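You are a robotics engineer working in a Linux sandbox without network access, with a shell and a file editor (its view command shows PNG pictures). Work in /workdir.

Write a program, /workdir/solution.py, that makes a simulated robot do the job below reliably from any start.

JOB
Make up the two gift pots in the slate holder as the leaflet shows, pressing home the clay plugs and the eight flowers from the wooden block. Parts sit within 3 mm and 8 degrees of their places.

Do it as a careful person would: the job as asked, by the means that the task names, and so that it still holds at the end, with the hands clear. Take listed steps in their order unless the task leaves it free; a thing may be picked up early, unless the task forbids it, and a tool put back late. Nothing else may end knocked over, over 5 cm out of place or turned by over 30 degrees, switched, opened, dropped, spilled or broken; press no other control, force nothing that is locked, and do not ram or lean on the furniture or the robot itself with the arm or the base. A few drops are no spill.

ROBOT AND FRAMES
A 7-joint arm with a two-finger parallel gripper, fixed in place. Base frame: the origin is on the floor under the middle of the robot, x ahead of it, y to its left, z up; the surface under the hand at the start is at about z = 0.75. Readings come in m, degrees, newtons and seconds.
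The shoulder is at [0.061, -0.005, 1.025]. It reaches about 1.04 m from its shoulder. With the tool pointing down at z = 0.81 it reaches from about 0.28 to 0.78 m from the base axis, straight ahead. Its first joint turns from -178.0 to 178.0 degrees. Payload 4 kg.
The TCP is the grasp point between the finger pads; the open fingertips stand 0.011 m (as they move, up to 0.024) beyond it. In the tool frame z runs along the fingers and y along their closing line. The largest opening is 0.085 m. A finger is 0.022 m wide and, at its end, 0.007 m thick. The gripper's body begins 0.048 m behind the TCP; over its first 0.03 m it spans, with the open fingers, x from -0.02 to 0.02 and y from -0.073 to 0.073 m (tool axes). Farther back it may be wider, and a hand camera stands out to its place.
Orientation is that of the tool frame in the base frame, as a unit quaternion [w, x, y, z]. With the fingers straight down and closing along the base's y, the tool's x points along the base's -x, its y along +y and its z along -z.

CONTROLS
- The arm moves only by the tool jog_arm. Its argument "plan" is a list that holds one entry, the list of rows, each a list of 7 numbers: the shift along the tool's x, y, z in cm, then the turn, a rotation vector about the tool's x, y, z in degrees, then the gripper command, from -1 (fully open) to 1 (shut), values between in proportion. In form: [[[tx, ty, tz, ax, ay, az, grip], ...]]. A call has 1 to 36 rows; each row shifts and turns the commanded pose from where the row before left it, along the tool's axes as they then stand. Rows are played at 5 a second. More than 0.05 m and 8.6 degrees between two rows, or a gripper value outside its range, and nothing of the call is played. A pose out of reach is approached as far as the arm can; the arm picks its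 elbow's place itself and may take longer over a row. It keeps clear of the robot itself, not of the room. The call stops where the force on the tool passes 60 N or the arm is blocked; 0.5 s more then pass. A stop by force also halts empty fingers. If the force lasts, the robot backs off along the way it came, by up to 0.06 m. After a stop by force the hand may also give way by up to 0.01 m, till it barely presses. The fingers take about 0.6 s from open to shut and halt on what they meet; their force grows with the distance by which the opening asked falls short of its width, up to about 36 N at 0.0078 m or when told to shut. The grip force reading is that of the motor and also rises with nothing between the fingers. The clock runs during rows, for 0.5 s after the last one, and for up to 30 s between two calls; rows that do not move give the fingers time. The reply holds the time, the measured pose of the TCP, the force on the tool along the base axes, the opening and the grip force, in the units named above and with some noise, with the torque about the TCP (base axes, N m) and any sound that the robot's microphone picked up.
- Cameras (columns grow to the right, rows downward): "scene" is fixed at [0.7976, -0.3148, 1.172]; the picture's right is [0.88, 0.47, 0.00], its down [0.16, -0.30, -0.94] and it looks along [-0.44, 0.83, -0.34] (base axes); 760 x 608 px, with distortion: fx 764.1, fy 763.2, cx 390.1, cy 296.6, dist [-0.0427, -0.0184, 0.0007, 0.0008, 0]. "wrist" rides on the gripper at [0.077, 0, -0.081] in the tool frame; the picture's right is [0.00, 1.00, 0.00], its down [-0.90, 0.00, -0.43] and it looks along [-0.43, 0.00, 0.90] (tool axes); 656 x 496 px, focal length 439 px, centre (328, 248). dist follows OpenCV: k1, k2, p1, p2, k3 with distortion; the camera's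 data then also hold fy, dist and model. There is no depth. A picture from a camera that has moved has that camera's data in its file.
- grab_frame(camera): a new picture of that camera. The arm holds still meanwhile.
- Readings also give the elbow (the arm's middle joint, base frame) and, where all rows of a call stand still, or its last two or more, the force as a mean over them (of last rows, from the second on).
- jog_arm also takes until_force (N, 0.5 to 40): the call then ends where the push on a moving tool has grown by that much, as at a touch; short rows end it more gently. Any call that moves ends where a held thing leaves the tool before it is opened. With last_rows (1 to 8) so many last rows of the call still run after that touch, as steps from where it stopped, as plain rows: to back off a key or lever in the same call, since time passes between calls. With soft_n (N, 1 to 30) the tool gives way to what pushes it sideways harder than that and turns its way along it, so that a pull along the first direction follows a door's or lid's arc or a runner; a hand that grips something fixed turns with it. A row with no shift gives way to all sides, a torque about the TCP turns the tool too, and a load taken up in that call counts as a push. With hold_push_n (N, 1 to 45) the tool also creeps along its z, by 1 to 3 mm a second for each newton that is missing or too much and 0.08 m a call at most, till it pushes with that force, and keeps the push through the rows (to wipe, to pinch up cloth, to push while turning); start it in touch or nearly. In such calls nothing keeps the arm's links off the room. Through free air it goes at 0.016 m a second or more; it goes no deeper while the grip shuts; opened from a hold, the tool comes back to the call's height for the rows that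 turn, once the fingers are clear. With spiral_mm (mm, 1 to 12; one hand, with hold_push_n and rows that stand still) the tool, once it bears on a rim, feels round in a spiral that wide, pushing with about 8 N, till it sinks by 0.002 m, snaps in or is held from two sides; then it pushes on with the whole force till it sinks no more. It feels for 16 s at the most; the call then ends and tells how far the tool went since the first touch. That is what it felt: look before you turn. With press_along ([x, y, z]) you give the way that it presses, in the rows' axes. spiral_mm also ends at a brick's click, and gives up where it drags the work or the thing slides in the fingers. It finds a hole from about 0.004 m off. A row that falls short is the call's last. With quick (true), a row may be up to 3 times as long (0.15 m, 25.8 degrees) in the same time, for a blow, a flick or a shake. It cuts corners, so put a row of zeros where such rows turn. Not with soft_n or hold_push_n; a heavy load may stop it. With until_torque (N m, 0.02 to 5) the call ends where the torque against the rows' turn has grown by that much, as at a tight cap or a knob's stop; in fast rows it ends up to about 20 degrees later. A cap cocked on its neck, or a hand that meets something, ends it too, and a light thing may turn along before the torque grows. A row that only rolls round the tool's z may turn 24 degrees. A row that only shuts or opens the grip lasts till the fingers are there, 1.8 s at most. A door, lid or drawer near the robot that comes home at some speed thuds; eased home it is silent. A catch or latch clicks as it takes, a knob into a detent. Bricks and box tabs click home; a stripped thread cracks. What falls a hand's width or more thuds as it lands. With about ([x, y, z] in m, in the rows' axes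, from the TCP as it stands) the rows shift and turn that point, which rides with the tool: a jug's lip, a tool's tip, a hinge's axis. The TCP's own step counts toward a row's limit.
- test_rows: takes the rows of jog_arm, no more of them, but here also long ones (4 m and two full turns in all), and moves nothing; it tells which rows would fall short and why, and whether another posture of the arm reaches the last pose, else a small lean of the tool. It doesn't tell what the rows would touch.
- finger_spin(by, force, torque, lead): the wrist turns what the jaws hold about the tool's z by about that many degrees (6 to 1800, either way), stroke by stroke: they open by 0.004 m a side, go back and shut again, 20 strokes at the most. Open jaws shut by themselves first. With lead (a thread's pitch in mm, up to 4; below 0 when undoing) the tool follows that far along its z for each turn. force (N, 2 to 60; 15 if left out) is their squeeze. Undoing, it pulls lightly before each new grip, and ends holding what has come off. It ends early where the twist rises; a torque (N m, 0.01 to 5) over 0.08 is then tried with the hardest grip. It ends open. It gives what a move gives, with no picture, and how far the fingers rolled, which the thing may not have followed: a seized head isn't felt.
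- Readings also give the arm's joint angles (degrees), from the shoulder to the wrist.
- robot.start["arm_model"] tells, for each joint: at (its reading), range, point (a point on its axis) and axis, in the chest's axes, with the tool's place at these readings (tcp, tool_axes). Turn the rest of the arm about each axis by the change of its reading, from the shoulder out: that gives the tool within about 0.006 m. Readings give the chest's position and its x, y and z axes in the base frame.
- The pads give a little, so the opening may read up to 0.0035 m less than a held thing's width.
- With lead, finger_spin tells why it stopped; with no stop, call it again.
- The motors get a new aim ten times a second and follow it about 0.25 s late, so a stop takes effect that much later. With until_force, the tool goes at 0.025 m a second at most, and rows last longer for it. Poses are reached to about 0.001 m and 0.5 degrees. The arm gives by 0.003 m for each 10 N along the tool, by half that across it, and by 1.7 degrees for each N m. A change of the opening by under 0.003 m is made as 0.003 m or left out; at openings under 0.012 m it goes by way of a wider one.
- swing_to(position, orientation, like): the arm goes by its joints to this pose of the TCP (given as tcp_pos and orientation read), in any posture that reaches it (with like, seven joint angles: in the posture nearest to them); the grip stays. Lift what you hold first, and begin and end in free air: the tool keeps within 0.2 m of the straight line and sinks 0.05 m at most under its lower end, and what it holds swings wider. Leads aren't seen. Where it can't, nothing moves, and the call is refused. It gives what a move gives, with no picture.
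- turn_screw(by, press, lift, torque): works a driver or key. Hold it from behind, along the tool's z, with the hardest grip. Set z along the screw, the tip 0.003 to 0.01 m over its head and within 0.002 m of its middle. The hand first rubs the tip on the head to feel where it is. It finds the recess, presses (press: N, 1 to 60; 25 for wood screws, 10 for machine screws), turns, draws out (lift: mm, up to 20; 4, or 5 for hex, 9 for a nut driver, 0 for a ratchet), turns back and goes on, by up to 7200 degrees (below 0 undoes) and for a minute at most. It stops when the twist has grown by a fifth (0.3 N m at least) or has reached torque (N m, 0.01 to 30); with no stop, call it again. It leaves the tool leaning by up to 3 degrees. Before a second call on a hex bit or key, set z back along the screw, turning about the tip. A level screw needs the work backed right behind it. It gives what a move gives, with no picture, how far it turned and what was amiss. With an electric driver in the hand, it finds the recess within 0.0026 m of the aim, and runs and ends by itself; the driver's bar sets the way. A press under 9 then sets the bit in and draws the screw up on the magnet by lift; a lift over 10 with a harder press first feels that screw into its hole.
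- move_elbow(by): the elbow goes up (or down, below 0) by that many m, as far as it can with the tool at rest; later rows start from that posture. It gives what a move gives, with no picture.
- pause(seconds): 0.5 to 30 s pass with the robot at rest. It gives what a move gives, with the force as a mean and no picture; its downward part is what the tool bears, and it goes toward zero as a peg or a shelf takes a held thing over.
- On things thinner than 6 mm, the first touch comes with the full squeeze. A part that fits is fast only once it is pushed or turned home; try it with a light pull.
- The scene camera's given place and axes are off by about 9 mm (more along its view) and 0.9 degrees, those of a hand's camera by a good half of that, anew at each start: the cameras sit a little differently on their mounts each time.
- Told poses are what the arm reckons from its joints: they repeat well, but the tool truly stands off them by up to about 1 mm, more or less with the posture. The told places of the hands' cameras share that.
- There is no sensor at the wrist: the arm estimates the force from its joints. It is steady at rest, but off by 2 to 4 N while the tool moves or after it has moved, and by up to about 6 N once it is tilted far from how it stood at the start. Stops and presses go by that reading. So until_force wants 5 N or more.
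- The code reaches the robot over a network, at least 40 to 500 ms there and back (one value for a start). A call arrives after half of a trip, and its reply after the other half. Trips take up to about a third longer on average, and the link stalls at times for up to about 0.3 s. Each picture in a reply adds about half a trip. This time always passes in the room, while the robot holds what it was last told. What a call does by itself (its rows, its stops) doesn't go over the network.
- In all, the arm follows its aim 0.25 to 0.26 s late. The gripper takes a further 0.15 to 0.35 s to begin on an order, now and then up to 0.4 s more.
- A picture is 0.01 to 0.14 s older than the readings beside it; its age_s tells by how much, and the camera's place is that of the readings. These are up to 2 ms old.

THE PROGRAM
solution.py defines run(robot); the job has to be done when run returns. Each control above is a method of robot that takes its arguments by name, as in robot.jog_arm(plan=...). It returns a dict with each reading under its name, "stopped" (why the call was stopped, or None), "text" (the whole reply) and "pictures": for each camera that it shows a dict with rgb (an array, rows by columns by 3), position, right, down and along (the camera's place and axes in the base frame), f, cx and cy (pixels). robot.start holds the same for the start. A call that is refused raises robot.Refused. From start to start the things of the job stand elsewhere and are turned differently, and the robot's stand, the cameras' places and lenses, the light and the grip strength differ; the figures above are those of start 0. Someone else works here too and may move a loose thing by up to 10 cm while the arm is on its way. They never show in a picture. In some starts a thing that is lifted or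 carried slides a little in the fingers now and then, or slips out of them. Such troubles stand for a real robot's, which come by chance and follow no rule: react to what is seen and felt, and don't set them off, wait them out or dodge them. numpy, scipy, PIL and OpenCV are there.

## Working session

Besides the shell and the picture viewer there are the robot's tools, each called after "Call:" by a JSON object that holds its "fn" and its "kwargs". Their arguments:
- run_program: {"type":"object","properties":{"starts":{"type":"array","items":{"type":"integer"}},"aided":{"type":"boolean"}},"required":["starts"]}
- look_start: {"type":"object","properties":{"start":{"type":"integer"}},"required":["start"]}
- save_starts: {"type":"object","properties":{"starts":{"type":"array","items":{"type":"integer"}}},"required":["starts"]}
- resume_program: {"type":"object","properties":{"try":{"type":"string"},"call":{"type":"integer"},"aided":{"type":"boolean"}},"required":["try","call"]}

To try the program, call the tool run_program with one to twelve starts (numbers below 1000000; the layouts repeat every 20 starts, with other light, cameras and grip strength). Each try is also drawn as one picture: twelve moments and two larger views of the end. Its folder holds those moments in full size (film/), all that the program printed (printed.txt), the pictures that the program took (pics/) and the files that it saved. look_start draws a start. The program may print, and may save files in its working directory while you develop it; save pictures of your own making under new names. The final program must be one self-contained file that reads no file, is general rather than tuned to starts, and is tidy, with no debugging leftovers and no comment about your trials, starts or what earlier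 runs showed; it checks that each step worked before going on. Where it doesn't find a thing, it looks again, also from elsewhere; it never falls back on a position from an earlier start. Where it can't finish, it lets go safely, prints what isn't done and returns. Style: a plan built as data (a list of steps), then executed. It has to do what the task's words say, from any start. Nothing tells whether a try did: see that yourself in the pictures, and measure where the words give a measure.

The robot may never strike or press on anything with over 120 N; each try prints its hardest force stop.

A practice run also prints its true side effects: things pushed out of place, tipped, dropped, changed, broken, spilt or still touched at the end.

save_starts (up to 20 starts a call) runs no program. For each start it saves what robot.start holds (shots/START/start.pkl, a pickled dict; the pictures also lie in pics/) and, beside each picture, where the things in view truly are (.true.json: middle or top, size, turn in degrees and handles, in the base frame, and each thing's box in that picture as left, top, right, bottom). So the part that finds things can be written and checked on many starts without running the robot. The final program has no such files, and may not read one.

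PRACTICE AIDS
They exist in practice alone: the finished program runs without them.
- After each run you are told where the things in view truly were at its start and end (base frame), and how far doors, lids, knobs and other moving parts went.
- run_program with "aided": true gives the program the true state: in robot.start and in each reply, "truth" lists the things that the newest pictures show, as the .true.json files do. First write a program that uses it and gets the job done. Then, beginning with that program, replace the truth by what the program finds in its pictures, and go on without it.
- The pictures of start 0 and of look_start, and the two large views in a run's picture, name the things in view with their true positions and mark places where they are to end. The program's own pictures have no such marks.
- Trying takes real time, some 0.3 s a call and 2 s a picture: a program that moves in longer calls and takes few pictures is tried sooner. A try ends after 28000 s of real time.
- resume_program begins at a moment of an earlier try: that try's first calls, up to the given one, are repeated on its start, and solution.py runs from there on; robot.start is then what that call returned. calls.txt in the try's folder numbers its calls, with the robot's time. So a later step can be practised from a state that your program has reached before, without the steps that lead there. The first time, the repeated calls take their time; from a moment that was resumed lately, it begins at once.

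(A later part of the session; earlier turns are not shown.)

```bash
cd /workdir; ls; ls runs | tail -20; wc -l src/*; cat src/a_geometry.py
```

```text
build.py
collect.py
exp.py
final_check.py
lib.py
old
pics
runs
shots
slides.py
solution.py
src
start0
t_board.py
t_col.py
t_conf.py
t_find.py
t_hand.py
t_label.py
t_lie.py
t_mask.py
t_tip.py
util.py
v
008_start41
008_start43
008_start45
008_start50
008_start52
008_start55
008_start59
009_start0
010_start33
011_start60
011_start61
011_start62
011_start63
011_start64
011_start65
012_start62
013_start62
014_start62
015_start62
017_start66
  263 src/a_geometry.py
  174 src/b_vision.py
  145 src/c_arm.py
  168 src/d_bench.py
  452 src/e_job.py
   34 src/z_debug.py
 1236 total
"""Make up the two gift pots: pots into the holder, plugs into the pots, flowers into the plugs.

Everything is found with the wrist camera, by fitting the edges of simple models to its pictures.
A pose is a 4 x 4 matrix in the base frame; a part's frame has its origin under its foot, z up its axis.
"""
import copy
from dataclasses import dataclass

import cv2
import numpy as np
from scipy.spatial.distance import cdist
from scipy.spatial.transform import Rotation


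class Setback(Exception):
    """A step did not go as it should; it may be tried again."""


# ---------------------------------------------------------------- geometry

UP = np.array([0.0, 0.0, 1.0])
inverse = np.linalg.inv
norm = np.linalg.norm


def pose(position=(0, 0, 0), rotation=np.eye(3)):
    T = np.eye(4)
    T[:3, :3], T[:3, 3] = rotation, position
    return T


def turn(axis, degrees):
    """Rotation about a vector, or about the axis 'x', 'y' or 'z'."""
    axis = np.eye(3)["xyz".index(axis)] if isinstance(axis, str) else unit(axis)
    return Rotation.from_rotvec(axis * degrees, degrees=True).as_matrix()


def turned(T, pivot, rotation):
    return pose(pivot, rotation) @ pose(-pivot) @ T


def raised(T, height):
    return pose(height * UP) @ T


def at_height(T, z):
    return raised(T, z - T[2, 3])


def apply(T, points):
    return np.asarray(points) @ T[:3, :3].T + T[:3, 3]


def unit(v):
    return v / (norm(v, axis=-1, keepdims=True) + 1e-12)


def wrap(degrees, period=360):
    return (degrees + period / 2) % period - period / 2


def bearing(v):
    return np.degrees(np.arctan2(v[1], v[0]))


def angle(a, b):
    return np.degrees(np.arccos(np.clip(unit(a) @ unit(b), -1, 1)))


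def yaw_of(T):
    return bearing(T[:3, 0])


def tilt_of(T):
    return angle(T[:3, 2], UP)


def aligning(a, b):
    """The least rotation that brings direction a to direction b."""
    return turn(np.cross(a, b), angle(a, b))


def grid(*axes):
    return np.stack(np.meshgrid(*axes, indexing="ij"), axis=-1).reshape(-1, len(axes)).astype(float)


def span(half, step):
    n = int(round(half / step))
    return np.arange(-n, n + 1) * step


def disc(radius, step):
    points = grid(span(radius, step), span(radius, step), [0])
    return points[norm(points, axis=1) <= 1.01 * radius]


# ---------------------------------------------------------------- shapes
# edges(eye) lists the edge points in sight from eye, each as a position and a tangent.

def circle(centre, radius, n):
    a = np.linspace(0, 2 * np.pi, n, endpoint=False)
    ring = np.c_[np.cos(a), np.sin(a), 0 * a]
    return np.c_[np.add(centre, radius * ring), np.cross(UP, ring)]


def line(a, b, n):
    a, b = np.array(a, float), np.array(b, float)
    return np.c_[a + np.outer((np.arange(n) + 0.5) / n, b - a), np.tile(unit(b - a), (n, 1))]


class Lathe:
    """A round body given by its profile (radius, height), with marks on its top."""

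    def __init__(self, profile, rings, sides, marks=()):
        self.profile, self.rings, self.sides, self.marks = np.array(profile), rings, sides, list(marks)
        self.radius, self.height = self.profile.max(axis=0)
        self.body = np.vstack([circle([0, 0, z], r, 16)[:, :3] for r, z in self.profile])
        self.hulls = [self.body]
        solid = np.zeros((700, 400), np.uint8)
        cv2.fillPoly(solid, [np.round(self.profile * 1e4 + [0, 50]).astype(np.int32)], 1)
        self.solid = cv2.erode(solid, np.ones((7, 7))) > 0

    def outline(self, eye):
        parts = [circle([0, 0, self.profile[i, 1]], self.profile[i, 0], n) for i, n in self.rings]
        for i, n in self.sides:
            (r0, z0), (r1, z1) = self.profile[i:i + 2]
            grazing = (r0 + (r1 - r0) / (z1 - z0) * (eye[2] - z0)) / (norm(eye[:2]) + 1e-9)
            for side in (1, -1) if abs(grazing) < 1 else ():
                a = np.arctan2(eye[1], eye[0]) + side * np.arccos(grazing)
                c, s = np.cos(a), np.sin(a)
                parts.append(line([r0 * c, r0 * s, z0], [r1 * c, r1 * s, z1], n))
        E = np.vstack(parts)
        rays = E[:, None, :3] + unit(eye - E[:, :3])[:, None] * np.arange(0.001, 0.07, 0.002)[:, None]
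        r = np.clip(np.hypot(rays[..., 0], rays[..., 1]) * 1e4, 0, 399).astype(int)
        z = np.clip(rays[..., 2] * 1e4 + 50, 0, 699).astype(int)
        return E[~self.solid[z, r].any(axis=1)]

    def edges(self, eye):
        return np.vstack([self.outline(eye)] + (self.marks if eye[2] > self.height + 0.02 else []))

    def resting(self, tilt):
        """Its pose when it rests at this tilt with its middle over the origin."""
        R = turn("y", tilt)
        return pose([-R[0, 2] * self.height / 2, 0, -(self.profile @ [-abs(R[2, 0]), R[2, 2]]).min()], R)


class Slab:
    """A box, with marks on or over its top."""

    def __init__(self, length, width, height, marks=()):
        self.size, self.height, self.marks = np.array([length, width, height]), height, list(marks)
        self.body = grid(np.linspace(-0.5, 0.5, 18), np.linspace(-0.5, 0.5, 12), [1]) * self.size

    def edges(self, eye):
        x, y, h = self.size * [0.5, 0.5, 1]
        corners = np.array([[-x, -y, h], [x, -y, h], [x, y, h], [-x, y, h]])
        parts = list(self.marks)
        for a, b in zip(corners, np.roll(corners, -1, axis=0)):
            n = int(30 * norm(b - a) / (x + y))
            parts.append(line(a, b, n))
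            if np.cross(b - a, UP) @ (eye - a) > 0:
                parts.append(line(a - h * UP, b - h * UP, n // 2))
        return np.vstack(parts)

    outline = edges


class Sprig:
    """A thin stem with a round head; head is the height of the head's middle."""

    def __init__(self, height, head, radius):
        self.height, self.head, self.radius = height, head, radius
        ball = unit(grid(*[(-1, 0, 1)] * 3)) * [radius, radius, height - head]
        self.body = np.vstack([ball + head * UP, line([0, 0, 0], head * UP, 8)[:, :3]])
        self.hulls = [1.35 * ball + head * UP, grid((-0.0022, 0.0022), (-0.0022, 0.0022), (0, head))]

    def edges(self, eye):
        side, neck = unit(np.cross(UP, eye)), 2 * self.head - self.height
        stem = [line(s * side + 0.002 * UP, s * side + (neck - 0.002) * UP, 24) for s in (0.00125, -0.00125)]
        across = np.array([side, unit(np.cross(eye - self.head * UP, side)), [0, 0, 0]])
        across *= [self.radius, self.radius, self.height - self.head]
        ring = circle([0, 0, 0], 1, 20)
        return np.vstack(stem + [np.c_[ring[:, :3] @ across + self.head * UP, unit(ring[:, 3:] @ across)]])

    outline = edges

    def resting(self, tilt):
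        """Its pose when it lies with its head over the origin."""
        R = turn("y", tilt)
        return pose([-R[0, 2] * self.head, 0, 0.001], R)


class Pads:
    """The finger pads of the open gripper, in the tool frame."""

    height = 0

    def edges(self, eye):
        x, w, tip, root = 0.011, 0.04255, 0.0114, -0.0262
        parts = []
        for s in (1, -1):
            parts += [line([x, s * (w + t), tip - 0.004], [x, s * (w + t), root + 0.001], 24) for t in (0.00133, 0.0064)]
            parts += [line([x, s * (w + 0.0023), root], [x, s * (w + 0.0054), root], 8),
                      line([x - 0.003, s * w, tip], [0.004 - x, s * w, tip], 16),
                      line([-x, s * w, tip - 0.005], [-x, s * w, root + 0.002], 24)]
        return np.vstack(parts)


def middle(shape, T):
    return apply(T, [0, 0, shape.height / 2])


# ---------------------------------------------------------------- the parts

TABLE_TOP, BOARD_TOP = 0.75, 0.759
SOCKETS = {"left": np.array([-0.052, 0, 0.01]), "right": np.array([0.052, 0, 0.01])}  # their floors, in the holder
HOLES = {name: turn("z", a) @ [r, 0, 0.0567] for name, r, a in (
    ("front", 0.015, -90), ("back right", 0.015, 30), ("back left", 0.015, 150), ("middle", 0, 0))}  # in a plug
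RACK = grid((-0.03, 0.03), (-0.075, -0.025, 0.025, 0.075), [0.005])  # where the stems end in the block
PLUG_SEAT = 0.0055  # from a pot's foot to the foot of its plug
PLANTED_DEPTH = 0.0145

PADS = Pads()
BOARD = Slab(0.7, 0.34, 0.009)
POT = Lathe([(0, 0), (0.0182, 0), (0.0275, 0.0395), (0.031, 0.0395), (0.0317, 0.0537), (0.0291, 0.0537),
             (0.0255, 0.0395), (0.0165, 0.003), (0, 0.003)],
            rings=[(1, 30), (3, 40), (4, 48), (5, 48)], sides=[(1, 8), (3, 3)])
PLUG = Lathe([(0, 0), (0.015, 0), (0.0244, 0.033), (0.0244, 0.0567), (0, 0.0567)],
             rings=[(1, 24), (3, 60)], sides=[(1, 7), (2, 5)],
             marks=[circle(hole, r, 12) for hole in HOLES.values() for r in (0.0032, 0.0019)])
POTTED = Lathe([(0, 0.034), (0.031, 0.034), (0.0317, 0.0482), (0.0291, 0.0482), (0.0255, 0.035), (0.0244, 0.035),
                (0.0244, 0.0567), (0, 0.0567)],
               rings=[(2, 48), (3, 48), (6, 60)], sides=[], marks=PLUG.marks)  # a plug with the rim of its pot


def holder_shape(filled=()):
    """The holder: an empty socket shows its edge, a filled one the rim of its pot."""
    return Slab(0.21, 0.084, 0.03, [circle(floor + POT.height * UP, POT.radius, 36) if side in filled else
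                                    circle(floor + 0.0188 * UP, 0.024, 36) for side, floor in SOCKETS.items()])


@dataclass(eq=False)
class Part:
    name: str
    shape: object
    colour: tuple  # against the grey board, as logarithms: brightness, red to green, blue to green; leeway of brightness
    width: float = 0  # the opening of the jaws that hold it
    waist: float = 0  # the height at which it is held
    lies_at: float = 0  # its tilt when it lies on its side


HOLDER = Part("slate holder", holder_shape(), (-0.55, -0.08, 0.08, 0.5))
BLOCK = Part("flower block", Slab(0.104, 0.2, 0.025, [circle(p + 0.02 * UP, 0.0022, 10) for p in RACK]),
             (-0.33, 0.27, -0.4, 0.9))
WHITE_POT = Part("white pot", POT, (-0.1, -0.01, -0.04, 1.3), 0.063, 0.0466, 72)
BLUE_POT = Part("blue pot", POT, (-1.3, -0.69, 0.61, 1.6), 0.063, 0.0466, 72)
GREEN_PLUG = Part("green plug", PLUG, (-0.87, -0.39, -0.63, 1.2), 0.049, 0.05, 74)
BROWN_PLUG = Part("brown plug", PLUG, (-0.8, 0.32, -0.38, 0.9), 0.049, 0.05, 74)
BUNNY_TAIL = Part("bunny tail", Sprig(0.073, 0.0615, 0.007), (-0.68, 0.57, -0.06, 1.2), 0.0133, 0.0615, 85)
STATICE = Part("statice sprig", Sprig(0.068, 0.06, 0.008), (-0.63, 0.35, 0.69, 1.2), 0.0152, 0.06, 84)
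STRAW_FLOWER = Part("straw flower", Sprig(0.101, 0.09, 0.011), (-0.29, 0.2, -1.03, 1.2), 0.0203, 0.09, 84)
COTTON_BOLL = Part("cotton boll", Sprig(0.102, 0.091, 0.011), (0.3, 0.0, -0.06, 0.7), 0.0203, 0.091, 84)
FLOWERS = (BUNNY_TAIL, STATICE, STRAW_FLOWER, COTTON_BOLL)
```

```bash
cd /workdir; cat src/b_vision.py
```

```text
# ---------------------------------------------------------------- pictures

TOLD_MOUNT = pose([0.0767, 0, -0.0813], turn("y", -25.59) @ turn("z", 90))  # the wrist camera in the tool frame
STANDING = (0.004, 0.004, 0.002, 0.003, 0.003, 0.1)  # how far a fit may move a pose: x, y, z, and turns about them
LOOSE = (0.004, 0.004, 0.003, 0.08, 0.08, 0.2)


def sample(image, uv):
    flat = np.asarray(uv, np.float32).reshape(-1, 2)
    padded = np.zeros((len(flat) // 1024 * 1024 + 1024, 2), np.float32)
    padded[:len(flat)] = np.clip(flat, -9, 9999)
    values = cv2.remap(image, padded.reshape(-1, 1024, 2), None, cv2.INTER_LINEAR)
    return values.reshape(len(padded), -1)[:len(flat)].reshape(np.shape(uv)[:-1] + image.shape[2:])


class View:
    """A picture of the wrist camera, with the place it was taken from."""

    def __init__(self, picture, mount):
        told = pose(picture["position"], np.column_stack([picture[k] for k in ("right", "down", "along")]))
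        self.tool = told @ inverse(TOLD_MOUNT)
        self.camera = self.tool @ mount
        self.f, self.centre = picture["f"], np.array([picture["cx"], picture["cy"]]) - 0.5
        self.rgb = np.float32(picture["rgb"])
        self.smooth = cv2.GaussianBlur(self.rgb, (0, 0), 1.0)
        self.tone = cv2.GaussianBlur(np.sqrt(self.rgb), (0, 0), 0.7)
        self.clear = np.pad(np.ones(np.array(self.rgb.shape[:2]) - 8, np.uint8), 4)
        self.grains = {}

    def without(self, hulls):
        """The same view, taking no notice of the pixels that each set of points encloses."""
        view = copy.copy(self)
        view.clear, view.grains = self.clear.copy(), {}
        for points in hulls:
            if apply(inverse(self.camera), points)[:, 2].min() > 0.005:
                cv2.fillConvexPoly(view.clear, cv2.convexHull(self.project(points).astype(np.int32)), 0)
        return view

    def project(self, points):
        q = (points - self.camera[:3, 3]) @ self.camera[:3, :3]
        return q[..., :2] / np.maximum(q[..., 2:], 1e-3) * self.f + self.centre

    def ray(self, uv):
        return self.camera[:3, :3] @ unit(np.r_[uv - self.centre, self.f])

    def shows(self, uv):
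        return sample(self.clear, uv) > 0

    def eye(self, T):
        return apply(inverse(T), self.camera[:3, 3])

    def trace(self, edges, T):
        """Edge points of a shape at pose T: their places, their pixels and their normals in the picture."""
        P = apply(T, edges[:, :3])
        uv = self.project(P)
        t = unit(self.project(P + 1e-4 * edges[:, 3:] @ T[:3, :3].T) - uv)
        return P, uv, np.c_[t[:, 1], -t[:, 0]]

    def grain(self, blur):
        """For each pixel the direction of its edge (as a doubled angle), and whether the pixel counts."""
        if blur not in self.grains:
            gx, gy = (cv2.Sobel(self.tone, -1, *d, scale=1 / 8) for d in ((1, 0), (0, 1)))
            xx, yy, xy = (gx * gx).sum(axis=2), (gy * gy).sum(axis=2), (gx * gy).sum(axis=2)
            field = cv2.GaussianBlur(np.dstack([xx - yy, 2 * xy]) / (xx + yy + 0.03)[..., None], (0, 0), blur)
            self.grains[blur] = np.dstack([field * self.clear[..., None], self.clear])
        return self.grains[blur]

    def roughness(self):
        light = cv2.GaussianBlur(self.tone.sum(axis=2), (0, 0), 1.2)
        slope = np.hypot(cv2.Sobel(light, -1, 1, 0), cv2.Sobel(light, -1, 0, 1)) / (light + 1)
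        return cv2.GaussianBlur(np.minimum(slope, 0.1), (0, 0), 4)

    def nearest_edges(self, uv, normals, reach):
        """How many pixels along each normal the next edge lies, and whether there is one."""
        s = np.arange(-reach - 1, reach + 1.01, 0.5)
        cuts = uv[:, None] + s[:, None] * normals[:, None]
        along = normals[:, None, ::-1] * [-1, 1]
        tones = sum(sample(self.tone, cuts + k * along) for k in (-1.5, 0, 1.5)) / 3
        g = norm(tones[:, 2:] - tones[:, :-2], axis=2)
        a, b, c, s = g[:, :-2], g[:, 1:-1], g[:, 2:], s[2:-2]
        merit = np.where((b >= a) & (b >= c) & (b > 0.12), np.minimum(b, 1) * np.exp(-(s / reach) ** 2), 0)
        best = np.arange(len(uv)), merit.argmax(axis=1)
        offset = s[best[1]] + 0.25 * (a - c)[best] / np.minimum((a - 2 * b + c)[best], -1e-6)
        return offset, (merit[best] > 0) & self.shows(uv)


def scores(shape, T, shifts, views, blur, coarse=False, least=0.6):
    """How well the pictures' edges follow the shape's (1 at best), for each shift of pose T.

    The score falls off if less than the share least of the shape is in sight.
    """
    total, count, whole = 0, 0, 0
    for view in views:
        P, uv, n = view.trace(shape.outline(view.eye(T))[::2] if coarse else shape.edges(view.eye(T)), T)
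        weight = 1 / np.exp(-cdist(uv, uv, "sqeuclidean") / 16).sum(axis=1)
        axes = view.camera[:3, :3]
        q = np.float32((P - view.camera[:3, 3]) @ axes) + np.float32(shifts @ axes)[:, None]
        seen = sample(view.grain(blur), q[..., :2] * (view.f / q[..., 2:]) + np.float32(view.centre))
        total += seen[..., 0] @ (weight * (n[:, 0] ** 2 - n[:, 1] ** 2)) + seen[..., 1] @ (weight * 2 * n[:, 0] * n[:, 1])
        count += seen[..., 2] @ weight
        whole = max(whole, weight.sum())
    return total / np.maximum(count, least * whole)


def best_near(shape, T, shifts, spins, views, blur, axis=UP, coarse=False):
    """The best scoring pose among the shifts of T and its spins about the shape's middle."""
    tries = [turned(T, middle(shape, T), turn(axis, spin)) for spin in spins]
    s = np.array([scores(shape, S, shifts, views, blur, coarse) for S in tries])
    i, j = np.unravel_index(s.argmax(), s.shape)
    return pose(shifts[j]) @ tries[i], s.max()


def fit(shape, T, views, slack, reaches=(5, 4, 3, 2, 2), least=0.6):
    """Draw the shape's edges onto those of the pictures. Gives the pose and its score."""
    slack, moved = np.array(slack), np.zeros(6)
    for reach in reaches:
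        J, r = [], []
        for view in views:
            P, uv, n = view.trace(shape.edges(view.eye(T)), T)
            offset, found = view.nearest_edges(uv, n, reach)
            slope = np.stack([((view.project(P + 1e-4 * e) - uv) * n).sum(axis=1) * 1e4 for e in np.eye(3)], axis=1)
            J.append(np.c_[slope, np.cross(P - T[:3, 3], slope)][found] * slack)
            r.append(offset[found])
        J, r, step = np.vstack(J), np.concatenate(r), np.zeros(6)
        for _ in range(8):
            w = 1 / (1 + ((r - J @ step) / max(0.5, reach / 4)) ** 2)
            step = np.linalg.solve(J.T * w @ J + 4 * np.eye(6), J.T @ (w * r) - 4 * moved)
        moved += step
        shift, spin = np.split(step * slack, 2)
        T = pose(T[:3, 3] + shift, Rotation.from_rotvec(spin).as_matrix() @ T[:3, :3])
    return T, scores(shape, T, np.zeros((1, 3)), views, 0.5, least=least)[0]


def true_mount(picture):
    """Where the camera really sits on the hand, from how it sees the open fingers; and the fit's score."""
    view, T = View(picture, TOLD_MOUNT), np.eye(4)
    view.camera = TOLD_MOUNT
    for half, step, blur in ((0.02, 0.001, 3), (0.001, 0.00025, 1)):
        T, _ = best_near(PADS, T, grid(*[span(half, step)] * 3), [0], [view], blur)
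    T, score = fit(PADS, T, [view], [0.01] * 6, (5, 4, 3, 2, 2, 1.5))
    return inverse(T) @ TOLD_MOUNT, score


def lettering(view, holder):
    """How brightly a line of text stands out on the side of the holder that faces its -y."""
    face = apply(holder, grid(span(0.018, 0.001), [-0.042], np.arange(1, 30) / 1000)).reshape(-1, 29, 3)
    light = np.log(sample(view.rgb, view.project(face)).mean(axis=2) + 4)
    return np.median(light[:, 10:20].max(axis=1) - np.maximum(light[:, :10].min(axis=1), light[:, 20:].min(axis=1)))


def stem_tip(view, head, tip):
    """The pixel where a stem ends that is expected to run from head to tip, or None if no stem shows.

    The stem is a thin line that is greener than what lies on both sides of it.
    """
    log = np.log(cv2.GaussianBlur(view.rgb, (0, 0), 0.8) + 4)
    green = log @ np.float32([-0.1, 0.8, -1])
    head, tip = view.project(np.array([head, tip]))
    along = unit(tip - head)
    across, steps = along[::-1] * [-1, 1], np.arange(25, 280)
    offsets = grid(span(8, 2), span(0.3, 0.008))
    tracks = head + steps[:, None] * along + (offsets[:, :1] + offsets[:, 1:] * steps)[..., None] * across
    ridge = np.mean([sample(green, tracks + k * across) for k in (-1, 0, 1)], axis=0)
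    ridge -= np.maximum(*[sample(green, tracks + k * across) for k in (-8, 8)])
    level = 0.15
    for _ in range(2):
        sums = np.cumsum(np.clip(ridge, 0, 4 * level) - level, axis=1)
        gain = sums - np.minimum.accumulate(sums[:, :50], axis=1)[:, np.minimum(np.arange(len(steps)), 49)]
        track, end = np.unravel_index(gain.argmax(), gain.shape)
        level = max(0.05, np.median(ridge[track, max(0, end - 15):end + 1]) / 2)
    debug("tip", tip, tracks[track, end] - tip, "gain", gain.max(), "level", level)  #DBG
    return tracks[track, end] if gain.max() > 10 * level else None
```

```bash
cd /workdir; cat src/c_arm.py src/d_bench.py
```

```text
# ---------------------------------------------------------------- the arm

SHOULDER = np.array([0.06, 0.0, 1.025])
UPPER_ARM, FOREARM, HAND_LENGTH = 0.4208, 0.3143, 0.3095
OPEN = 0.085
HAND_BOXES = [grid(*sides) for sides in (
    [(-0.02, 0.02), (-0.073, 0.073), (-0.1, -0.048)], [(-0.058, 0.04), (-0.04, 0.04), (-0.3, -0.08)],
    [(0.04, 0.1), (-0.025, 0.025), (-0.13, -0.077)], [(0.03, 0.082), (-0.048, 0.048), (-0.17, -0.133)])]


def fingertip(width):
    """How far the fingers reach beyond the TCP at this opening."""
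    return np.sqrt(0.057 ** 2 - (width / 2 - 0.0062) ** 2) - 0.0325


def finger_boxes(width):
    w, tip = width / 2, fingertip(width)
    links = [(0.0115, (w, w + 0.008), (tip - 0.039, tip)), (0.009, (w, w + 0.015), (tip - 0.04, tip - 0.017)),
             (0.016, (w + 0.002, w + 0.022), (-0.055, tip - 0.038)), (0.014, (w, w + 0.036), (-0.06, tip - 0.046))]
    return [grid((-x, x), np.multiply(y, side), z) for x, y, z in links for side in (1, -1)]


def hand_down(heading, tilt=0):
    """Fingers down, the camera looking toward heading; with a tilt it looks more steeply down."""
    return turn("z", heading) @ np.diag([-1.0, 1.0, -1.0]) @ turn("y", tilt)


def holding(point, rotation, width, depth):
    """The tool pose that has this point between the pads, that deep behind the fingertips."""
    return pose(point - rotation[:, 2] * (fingertip(width) - depth), rotation)


def backed(T, distance):
    return T @ pose([0, 0, -distance])


def azimuth(T):
    return bearing(T[:3, 3] - SHOULDER)


def roll_of(T):
    """About the angle of the last joint at this tool pose."""
    return wrap(bearing(T[:3, 1]) + 90 - azimuth(T))


def within_reach(T):
    wrist = apply(T, [0, 0, -HAND_LENGTH]) - SHOULDER
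    d = norm(wrist)
    if not (0.28 < d < 0.722 and norm(wrist[:2]) > 0.15 and abs(roll_of(T)) < 145):
        return False
    bend = np.degrees(np.arccos((d ** 2 + FOREARM ** 2 - UPPER_ARM ** 2) / (2 * d * FOREARM)))
    return angle(turn(np.cross(UP, wrist), bend) @ wrist, T[:3, 2]) < 110


def clearance(T, width, obstacles):
    """The least distance between the hand at pose T and the obstacle points."""
    q = apply(inverse(T), obstacles[norm(obstacles[:, :2] - T[:2, 3], axis=1) < 0.25])
    boxes = finger_boxes(width) + HAND_BOXES
    gaps = [norm(q - np.clip(q, box.min(axis=0), box.max(axis=0)), axis=1).min(initial=1) for box in boxes]
    return min(*gaps, apply(T, np.vstack(boxes[2:]))[:, 2].min() - BOARD_TOP)


class Arm:
    """Moves the tool between poses, works the fingers and takes pictures."""

    def __init__(self, robot):
        self.robot, self.grip, self.mount, self.snaps = robot, -1.0, TOLD_MOUNT, 0
        self.read(robot.start)

    def read(self, reply):
        w, x, y, z = reply["orientation"]
        self.at = pose(reply["tcp_pos"], Rotation.from_quat([x, y, z, w]).as_matrix())
        self.reply, self.width = reply, reply["gripper_width"]
        self.push = reply.get("mean force", reply["wrist_force"])[2]
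        self.snaps += "snap" in reply["text"] or "click" in reply["text"]
        debug_reply(self)  #DBG

    def rows(self, start, goal, step):
        """Rows along the straight line, turning the way that the last joint allows."""
        shift = goal[:3, 3] - start[:3, 3]
        swing = roll_of(goal) - roll_of(start) + wrap(azimuth(goal) - azimuth(start))
        lean = Rotation.from_matrix((turn("z", swing) @ start[:3, :3]).T @ goal[:3, :3]).as_rotvec(degrees=True)
        n = int(np.ceil(max(1, norm(shift) / step - 1e-6, (abs(swing) + norm(lean)) / 8)))
        path = [pose(start[:3, 3] + s * shift, turn("z", s * swing) @ start[:3, :3] @ turn(lean, s * norm(lean)))
                for s in np.linspace(0, 1, n + 1)]
        steps = [inverse(a) @ b for a, b in zip(path, path[1:])]
        return [np.r_[S[:3, 3] * 100, Rotation.from_matrix(S[:3, :3]).as_rotvec(degrees=True), self.grip].tolist()
                for S in steps]

    def move(self, *goals, step=0.035, **options):
        """Go through the goals. False if the arm was stopped on the way."""
        rows = [row for a, b in zip((self.at,) + goals, goals) for row in self.rows(a, b, step)]
        rows += [] if options else [[0] * 6 + [self.grip]] * 2
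        for i in range(0, len(rows), 36):
            self.read(self.robot.jog_arm(plan=[rows[i:i + 36]], **options))
            if self.reply["stopped"]:
                return False
        return True

    def feel_toward(self, goal, force):
        """Go gently toward the goal, stopping at a touch. Gives the distance that is left."""
        self.move(goal, step=0.004, until_force=force)
        return norm(self.at[:3, 3] - goal[:3, 3])

    def open_to(self, *widths):
        rows = [[0] * 6 + [float(np.clip(1 - 2 * width / OPEN, -1, 1))] for width in widths]
        self.grip = rows[-1][6]
        self.read(self.robot.jog_arm(plan=[rows + rows[-1:] * 2]))

    def squeeze(self, width, fully):
        """Close in short steps: a flower's head breaks if the fingers come fast or press with their whole force."""
        self.open_to(*(width + 0.0042 - 0.0032 * np.arange(4)), *[0] * fully)

    def picture(self):
        reply = self.robot.grab_frame(camera="wrist")
        debug_picture(self, reply)  #DBG
        return reply["pictures"]["wrist"]

    def look(self):
        view = View(self.picture(), self.mount)
        return view.without([apply(view.tool, box) for box in finger_boxes(self.width)])

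    def calibrate(self):
        """Find the camera's true mount, turning the hand till the fingers stand out well."""
        picture = self.robot.start["pictures"]["wrist"]
        for _ in range(5):
            self.mount, score = true_mount(picture)
            debug("mount", score, self.mount[:3, 3] - TOLD_MOUNT[:3, 3])  #DBG
            if score > 0.6:
                return
            self.move(turned(self.at, self.at[:3, 3], turn("z", -np.sign(roll_of(self.at)) * 40)))
            picture = self.picture()
        raise Setback("the camera does not show the fingers")

    def raise_elbow(self, goal):
        """If the elbow stands out sideways, swing to the goal with the elbow up."""
        if abs(self.reply["joint angles"][2]) > 45:
            x, y, z, w = Rotation.from_matrix(goal[:3, :3]).as_quat().tolist()
            like = [float(azimuth(goal)), 15, 0, 60, 0, 90, 0]
            try:
                self.read(self.robot.swing_to(position=goal[:3, 3].tolist(), orientation=[w, x, y, z], like=like))
            except self.robot.Refused:
                self.read(self.robot.move_elbow(by=0.2))


# ---------------------------------------------------------------- what lies where

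SURE = 0.55  # the score from which a fit is believed


class Bench:
    """What is known of the things on the table, and how to find them in pictures."""

    def __init__(self):
        self.board, self.grey = None, None
        self.poses = {}  # the holder, the block, pots, plugs, and flowers that have fallen
        self.seated = {}  # pot or plug: side of the holder
        self.rack = {}  # hole of the block: flower
        self.planted = {}  # (plug, hole): flower

    def shape_of(self, part):
        if part is HOLDER:
            return holder_shape(self.seated.values())
        return POTTED if part.shape is PLUG and part in self.seated else part.shape

    def in_rack(self, hole):
        return self.poses[BLOCK] @ pose(RACK[hole])

    def in_plug(self, plug, hole):
        return pose(apply(self.poses[plug], HOLES[hole]) - PLANTED_DEPTH * UP)

    def standing_flowers(self, without=None):
        return ([(flower, self.in_rack(hole)) for hole, flower in self.rack.items() if hole != without] +
                [(flower, self.in_plug(*place)) for place, flower in self.planted.items()])

    def bodies(self, without=None):
        """Points on each thing."""
        things = [(part, T) for part, T in self.poses.items() if part is not without]
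        return [apply(T, part.shape.body) for part, T in things + self.standing_flowers(without)]

    def obstacles(self, without=None):
        """The things, and a funnel round the board beyond which the leaflet and other things stand."""
        x, y, _ = BOARD.size / 2
        behind = [(s, y + 0.02 + h / 2, h) for s, h in grid(span(0.46, 0.02), np.arange(0, 0.28, 0.02))]
        beside = [(side * (x + 0.08 + h / 2), s, h) for side, s, h in grid((1, -1), span(y, 0.02), np.arange(0, 0.15, 0.02))]
        return np.vstack(self.bodies(without) + [apply(self.board, behind + beside)])

    def highest_between(self, a, b):
        points = np.vstack(self.bodies() + [[[*a[:2], BOARD_TOP + PLUG.height]]])
        near = cdist(points[:, :2], np.linspace(a[:2], b[:2], 20)).min(axis=1) < 0.14
        return points[near, 2].max()

    def spots(self, step, without=None):
        """A grid over the board and the table round it, each point at the height of what is there."""
        points = apply(self.board, grid(span(0.49, step), span(0.24, step), [0]))
        slabs = [(part.shape, T) for part, T in self.poses.items() if part in (HOLDER, BLOCK) and part is not without]
        for slab, T in [(BOARD, self.board)] + (slabs if without not in (HOLDER, BLOCK) else []):
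            over = (np.abs(apply(inverse(T), points)) < slab.size / 2 + 0.003)[:, :2].all(axis=1)
            points[over, 2] = T[2, 3] + slab.height
        return points

    def mismatch(self, rgb, colour):
        """Under 1 where the pixels may be of this colour."""
        log = np.log((rgb + 4) / (self.grey + 4))
        seen = np.stack([log.mean(axis=-1), log[..., 0] - log[..., 1], log[..., 2] - log[..., 1]], axis=-1)
        leeway = 0.22 + 0.25 * np.hypot(*colour[1:3])
        return norm((seen - colour[:3]) / [colour[3], leeway, leeway], axis=-1)

    def coloured(self, points, colour, views):
        """For each point the share of the views in which it has this colour."""
        shown = np.array([view.shows(view.project(points)) for view in views])
        match = np.array([self.mismatch(sample(view.smooth, view.project(points)), colour) < 1 for view in views])
        return (shown & match).sum(axis=0) / np.maximum(shown.sum(axis=0), 1)

    def has_colour(self, part, T, views):
        if part in FLOWERS:
            points = apply(T, part.shape.head * UP) + disc(0.004, 0.002)
        else:
            points = apply(T, part.shape.height * 0.8 * UP) + disc(0.012, 0.006)
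        return self.coloured(points, part.colour, views).mean()

    def find_board(self, views):
        """The board is the plain rectangle. Its y axis is set to point away from the robot."""
        axis, kernel = span(0.7, 0.005), span(0.45, 0.005)
        centre = np.mean([view.camera[:3, 3] for view in views], axis=0) * [1, 1, 0]
        points = centre + grid(axis, axis, [BOARD_TOP])
        rough = np.min([np.where(v.shows(v.project(points)), sample(v.roughness(), v.project(points)), 1) for v in views], axis=0)
        plain = np.float32(rough < np.sort(rough)[int(BOARD.size[:2].prod() / 2 / 0.005 ** 2)]).reshape(len(axis), -1)
        guesses = []
        for yaw in range(0, 180, 3):
            beyond = (np.abs(grid(kernel, kernel, [0]) @ turn("z", yaw)) - BOARD.size / 2)[:, :2].max(axis=1)
            weights = np.float32(beyond < -0.005) - 2 * (np.abs(beyond - 0.01) < 0.015)
            share = cv2.filter2D(plain, -1, weights.reshape(len(kernel), -1))
            guesses.append((at_height(pose(points[share.argmax()], turn("z", yaw)), TABLE_TOP), share.max()))
        guesses = [best_near(BOARD, T, disc(0.06, 0.004), span(2, 1), views, 2)[0] for T, _ in best(guesses, 4)]
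        (T, score), = best([fit(BOARD, T, views, STANDING) for T in guesses], 1)
        debug("board", T[:3, 3], yaw_of(T), score)  #DBG
        if score < 0.3:
            return False
        away = T[:3, 1] @ (T[:3, 3] - SHOULDER) > 0
        self.board = pose([*T[:2, 3], TABLE_TOP], turn("z", yaw_of(T) + (0 if away else 180)))
        top = apply(self.board, grid(span(0.33, 0.01), span(0.15, 0.01), [BOARD.height]))
        self.grey = np.median(np.vstack([sample(v.rgb, v.project(top))[v.shows(v.project(top))] for v in views]), axis=0)
        return True

    def find(self, part, views):
        """Search the whole bench for a part, standing or lying."""
        shape, spots = self.shape_of(part), self.spots(0.005, part)
        rests = [] if part in FLOWERS else [(np.eye(4), range(0, 180, 5) if isinstance(shape, Slab) else [0])]
        rests += [(shape.resting(part.lies_at), range(0, 360, 12))] if part.lies_at else []
        fits = []
        for rest, spins in rests:
            likely = spots[self.coloured(spots + middle(shape, rest), part.colour, views) > 0.5]
            tiles, guesses = np.floor(likely[:, :2] / 0.1), []
            for tile in np.unique(tiles, axis=0):
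                here = likely[(tiles == tile).all(axis=1)]
                centre = here.mean(axis=0)
                guesses.append(best_near(shape, pose(centre) @ rest, here - centre, spins, views, 2.5, coarse=True))
            fits += [self.closer(part, T, views, 0.006) for T, _ in best(guesses, 8)]
            if any(score > 0.7 for _, score in fits):
                break
        debug("find", part.name, [score for _, score in best(fits, 3)])  #DBG
        return bool(fits) and self.believe(part, *best(fits, 1)[0])

    def closer(self, part, T, views, reach):
        """The best pose of a part within reach of T, and its score."""
        shape, upright = self.shape_of(part), tilt_of(T) < 20
        if reach:
            spins = [0] if upright and isinstance(shape, Lathe) else span(9, 3)
            T, _ = best_near(shape, T, disc(reach, reach / 6), spins, views, 2, coarse=True)
        T, score = fit(shape, T, views, STANDING if upright else LOOSE, least=0.6 if reach else 0.3)
        if reach and upright and part.shape is PLUG:
            T, _ = best_near(shape, T, disc(0, 1), span(60, 5), views, 1)
            T, score = fit(shape, T, views, STANDING)
        return T, score * (part is HOLDER or part is BLOCK or part in self.seated or self.has_colour(part, T, views) > 0.5)

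    def believe(self, part, T, score):
        """Note a part's pose if its score allows. What sits in the holder moves with it."""
        if score < SURE:
            return False
        if part in (HOLDER, BLOCK) and part in self.poses:
            if abs(wrap(yaw_of(T) - yaw_of(self.poses[part]))) > 90:
                T = T @ pose(rotation=turn("z", 180))
            for other in self.seated if part is HOLDER else ():
                self.poses[other] = T @ inverse(self.poses[HOLDER]) @ self.poses[other]
        self.poses[part] = T
        return True

    def confirm(self, part, view, reach=0.012):
        """Is the part still about where it was? If so its pose is brought up to date."""
        view = view.without([apply(T, hull) for flower, T in self.standing_flowers() for hull in flower.shape.hulls])
        T, score = self.closer(part, self.poses[part], [view], 0)
        moved, better = self.closer(part, self.poses[part], [view], reach)
        debug("  direct", score, "searched", better)  #DBG
        if better > score + 0.04:
            T, score = moved, better
        debug_fit(self, part, T, score, view)  #DBG
        return self.believe(part, T, score)

    def read_rack(self, view):
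        """Note which flower stands in which hole of the block."""
        self.rack = {}
        for hole in range(len(RACK)):
            (flower, share), = best([(f, self.has_colour(f, self.in_rack(hole), [view])) for f in FLOWERS], 1)
            if share > 0.6:
                self.rack[hole] = flower
        debug("rack", [f.name[:3] for f in self.rack.values()])  #DBG


def best(scored, n):
    return sorted(scored, key=lambda pair: -pair[1])[:n]
```

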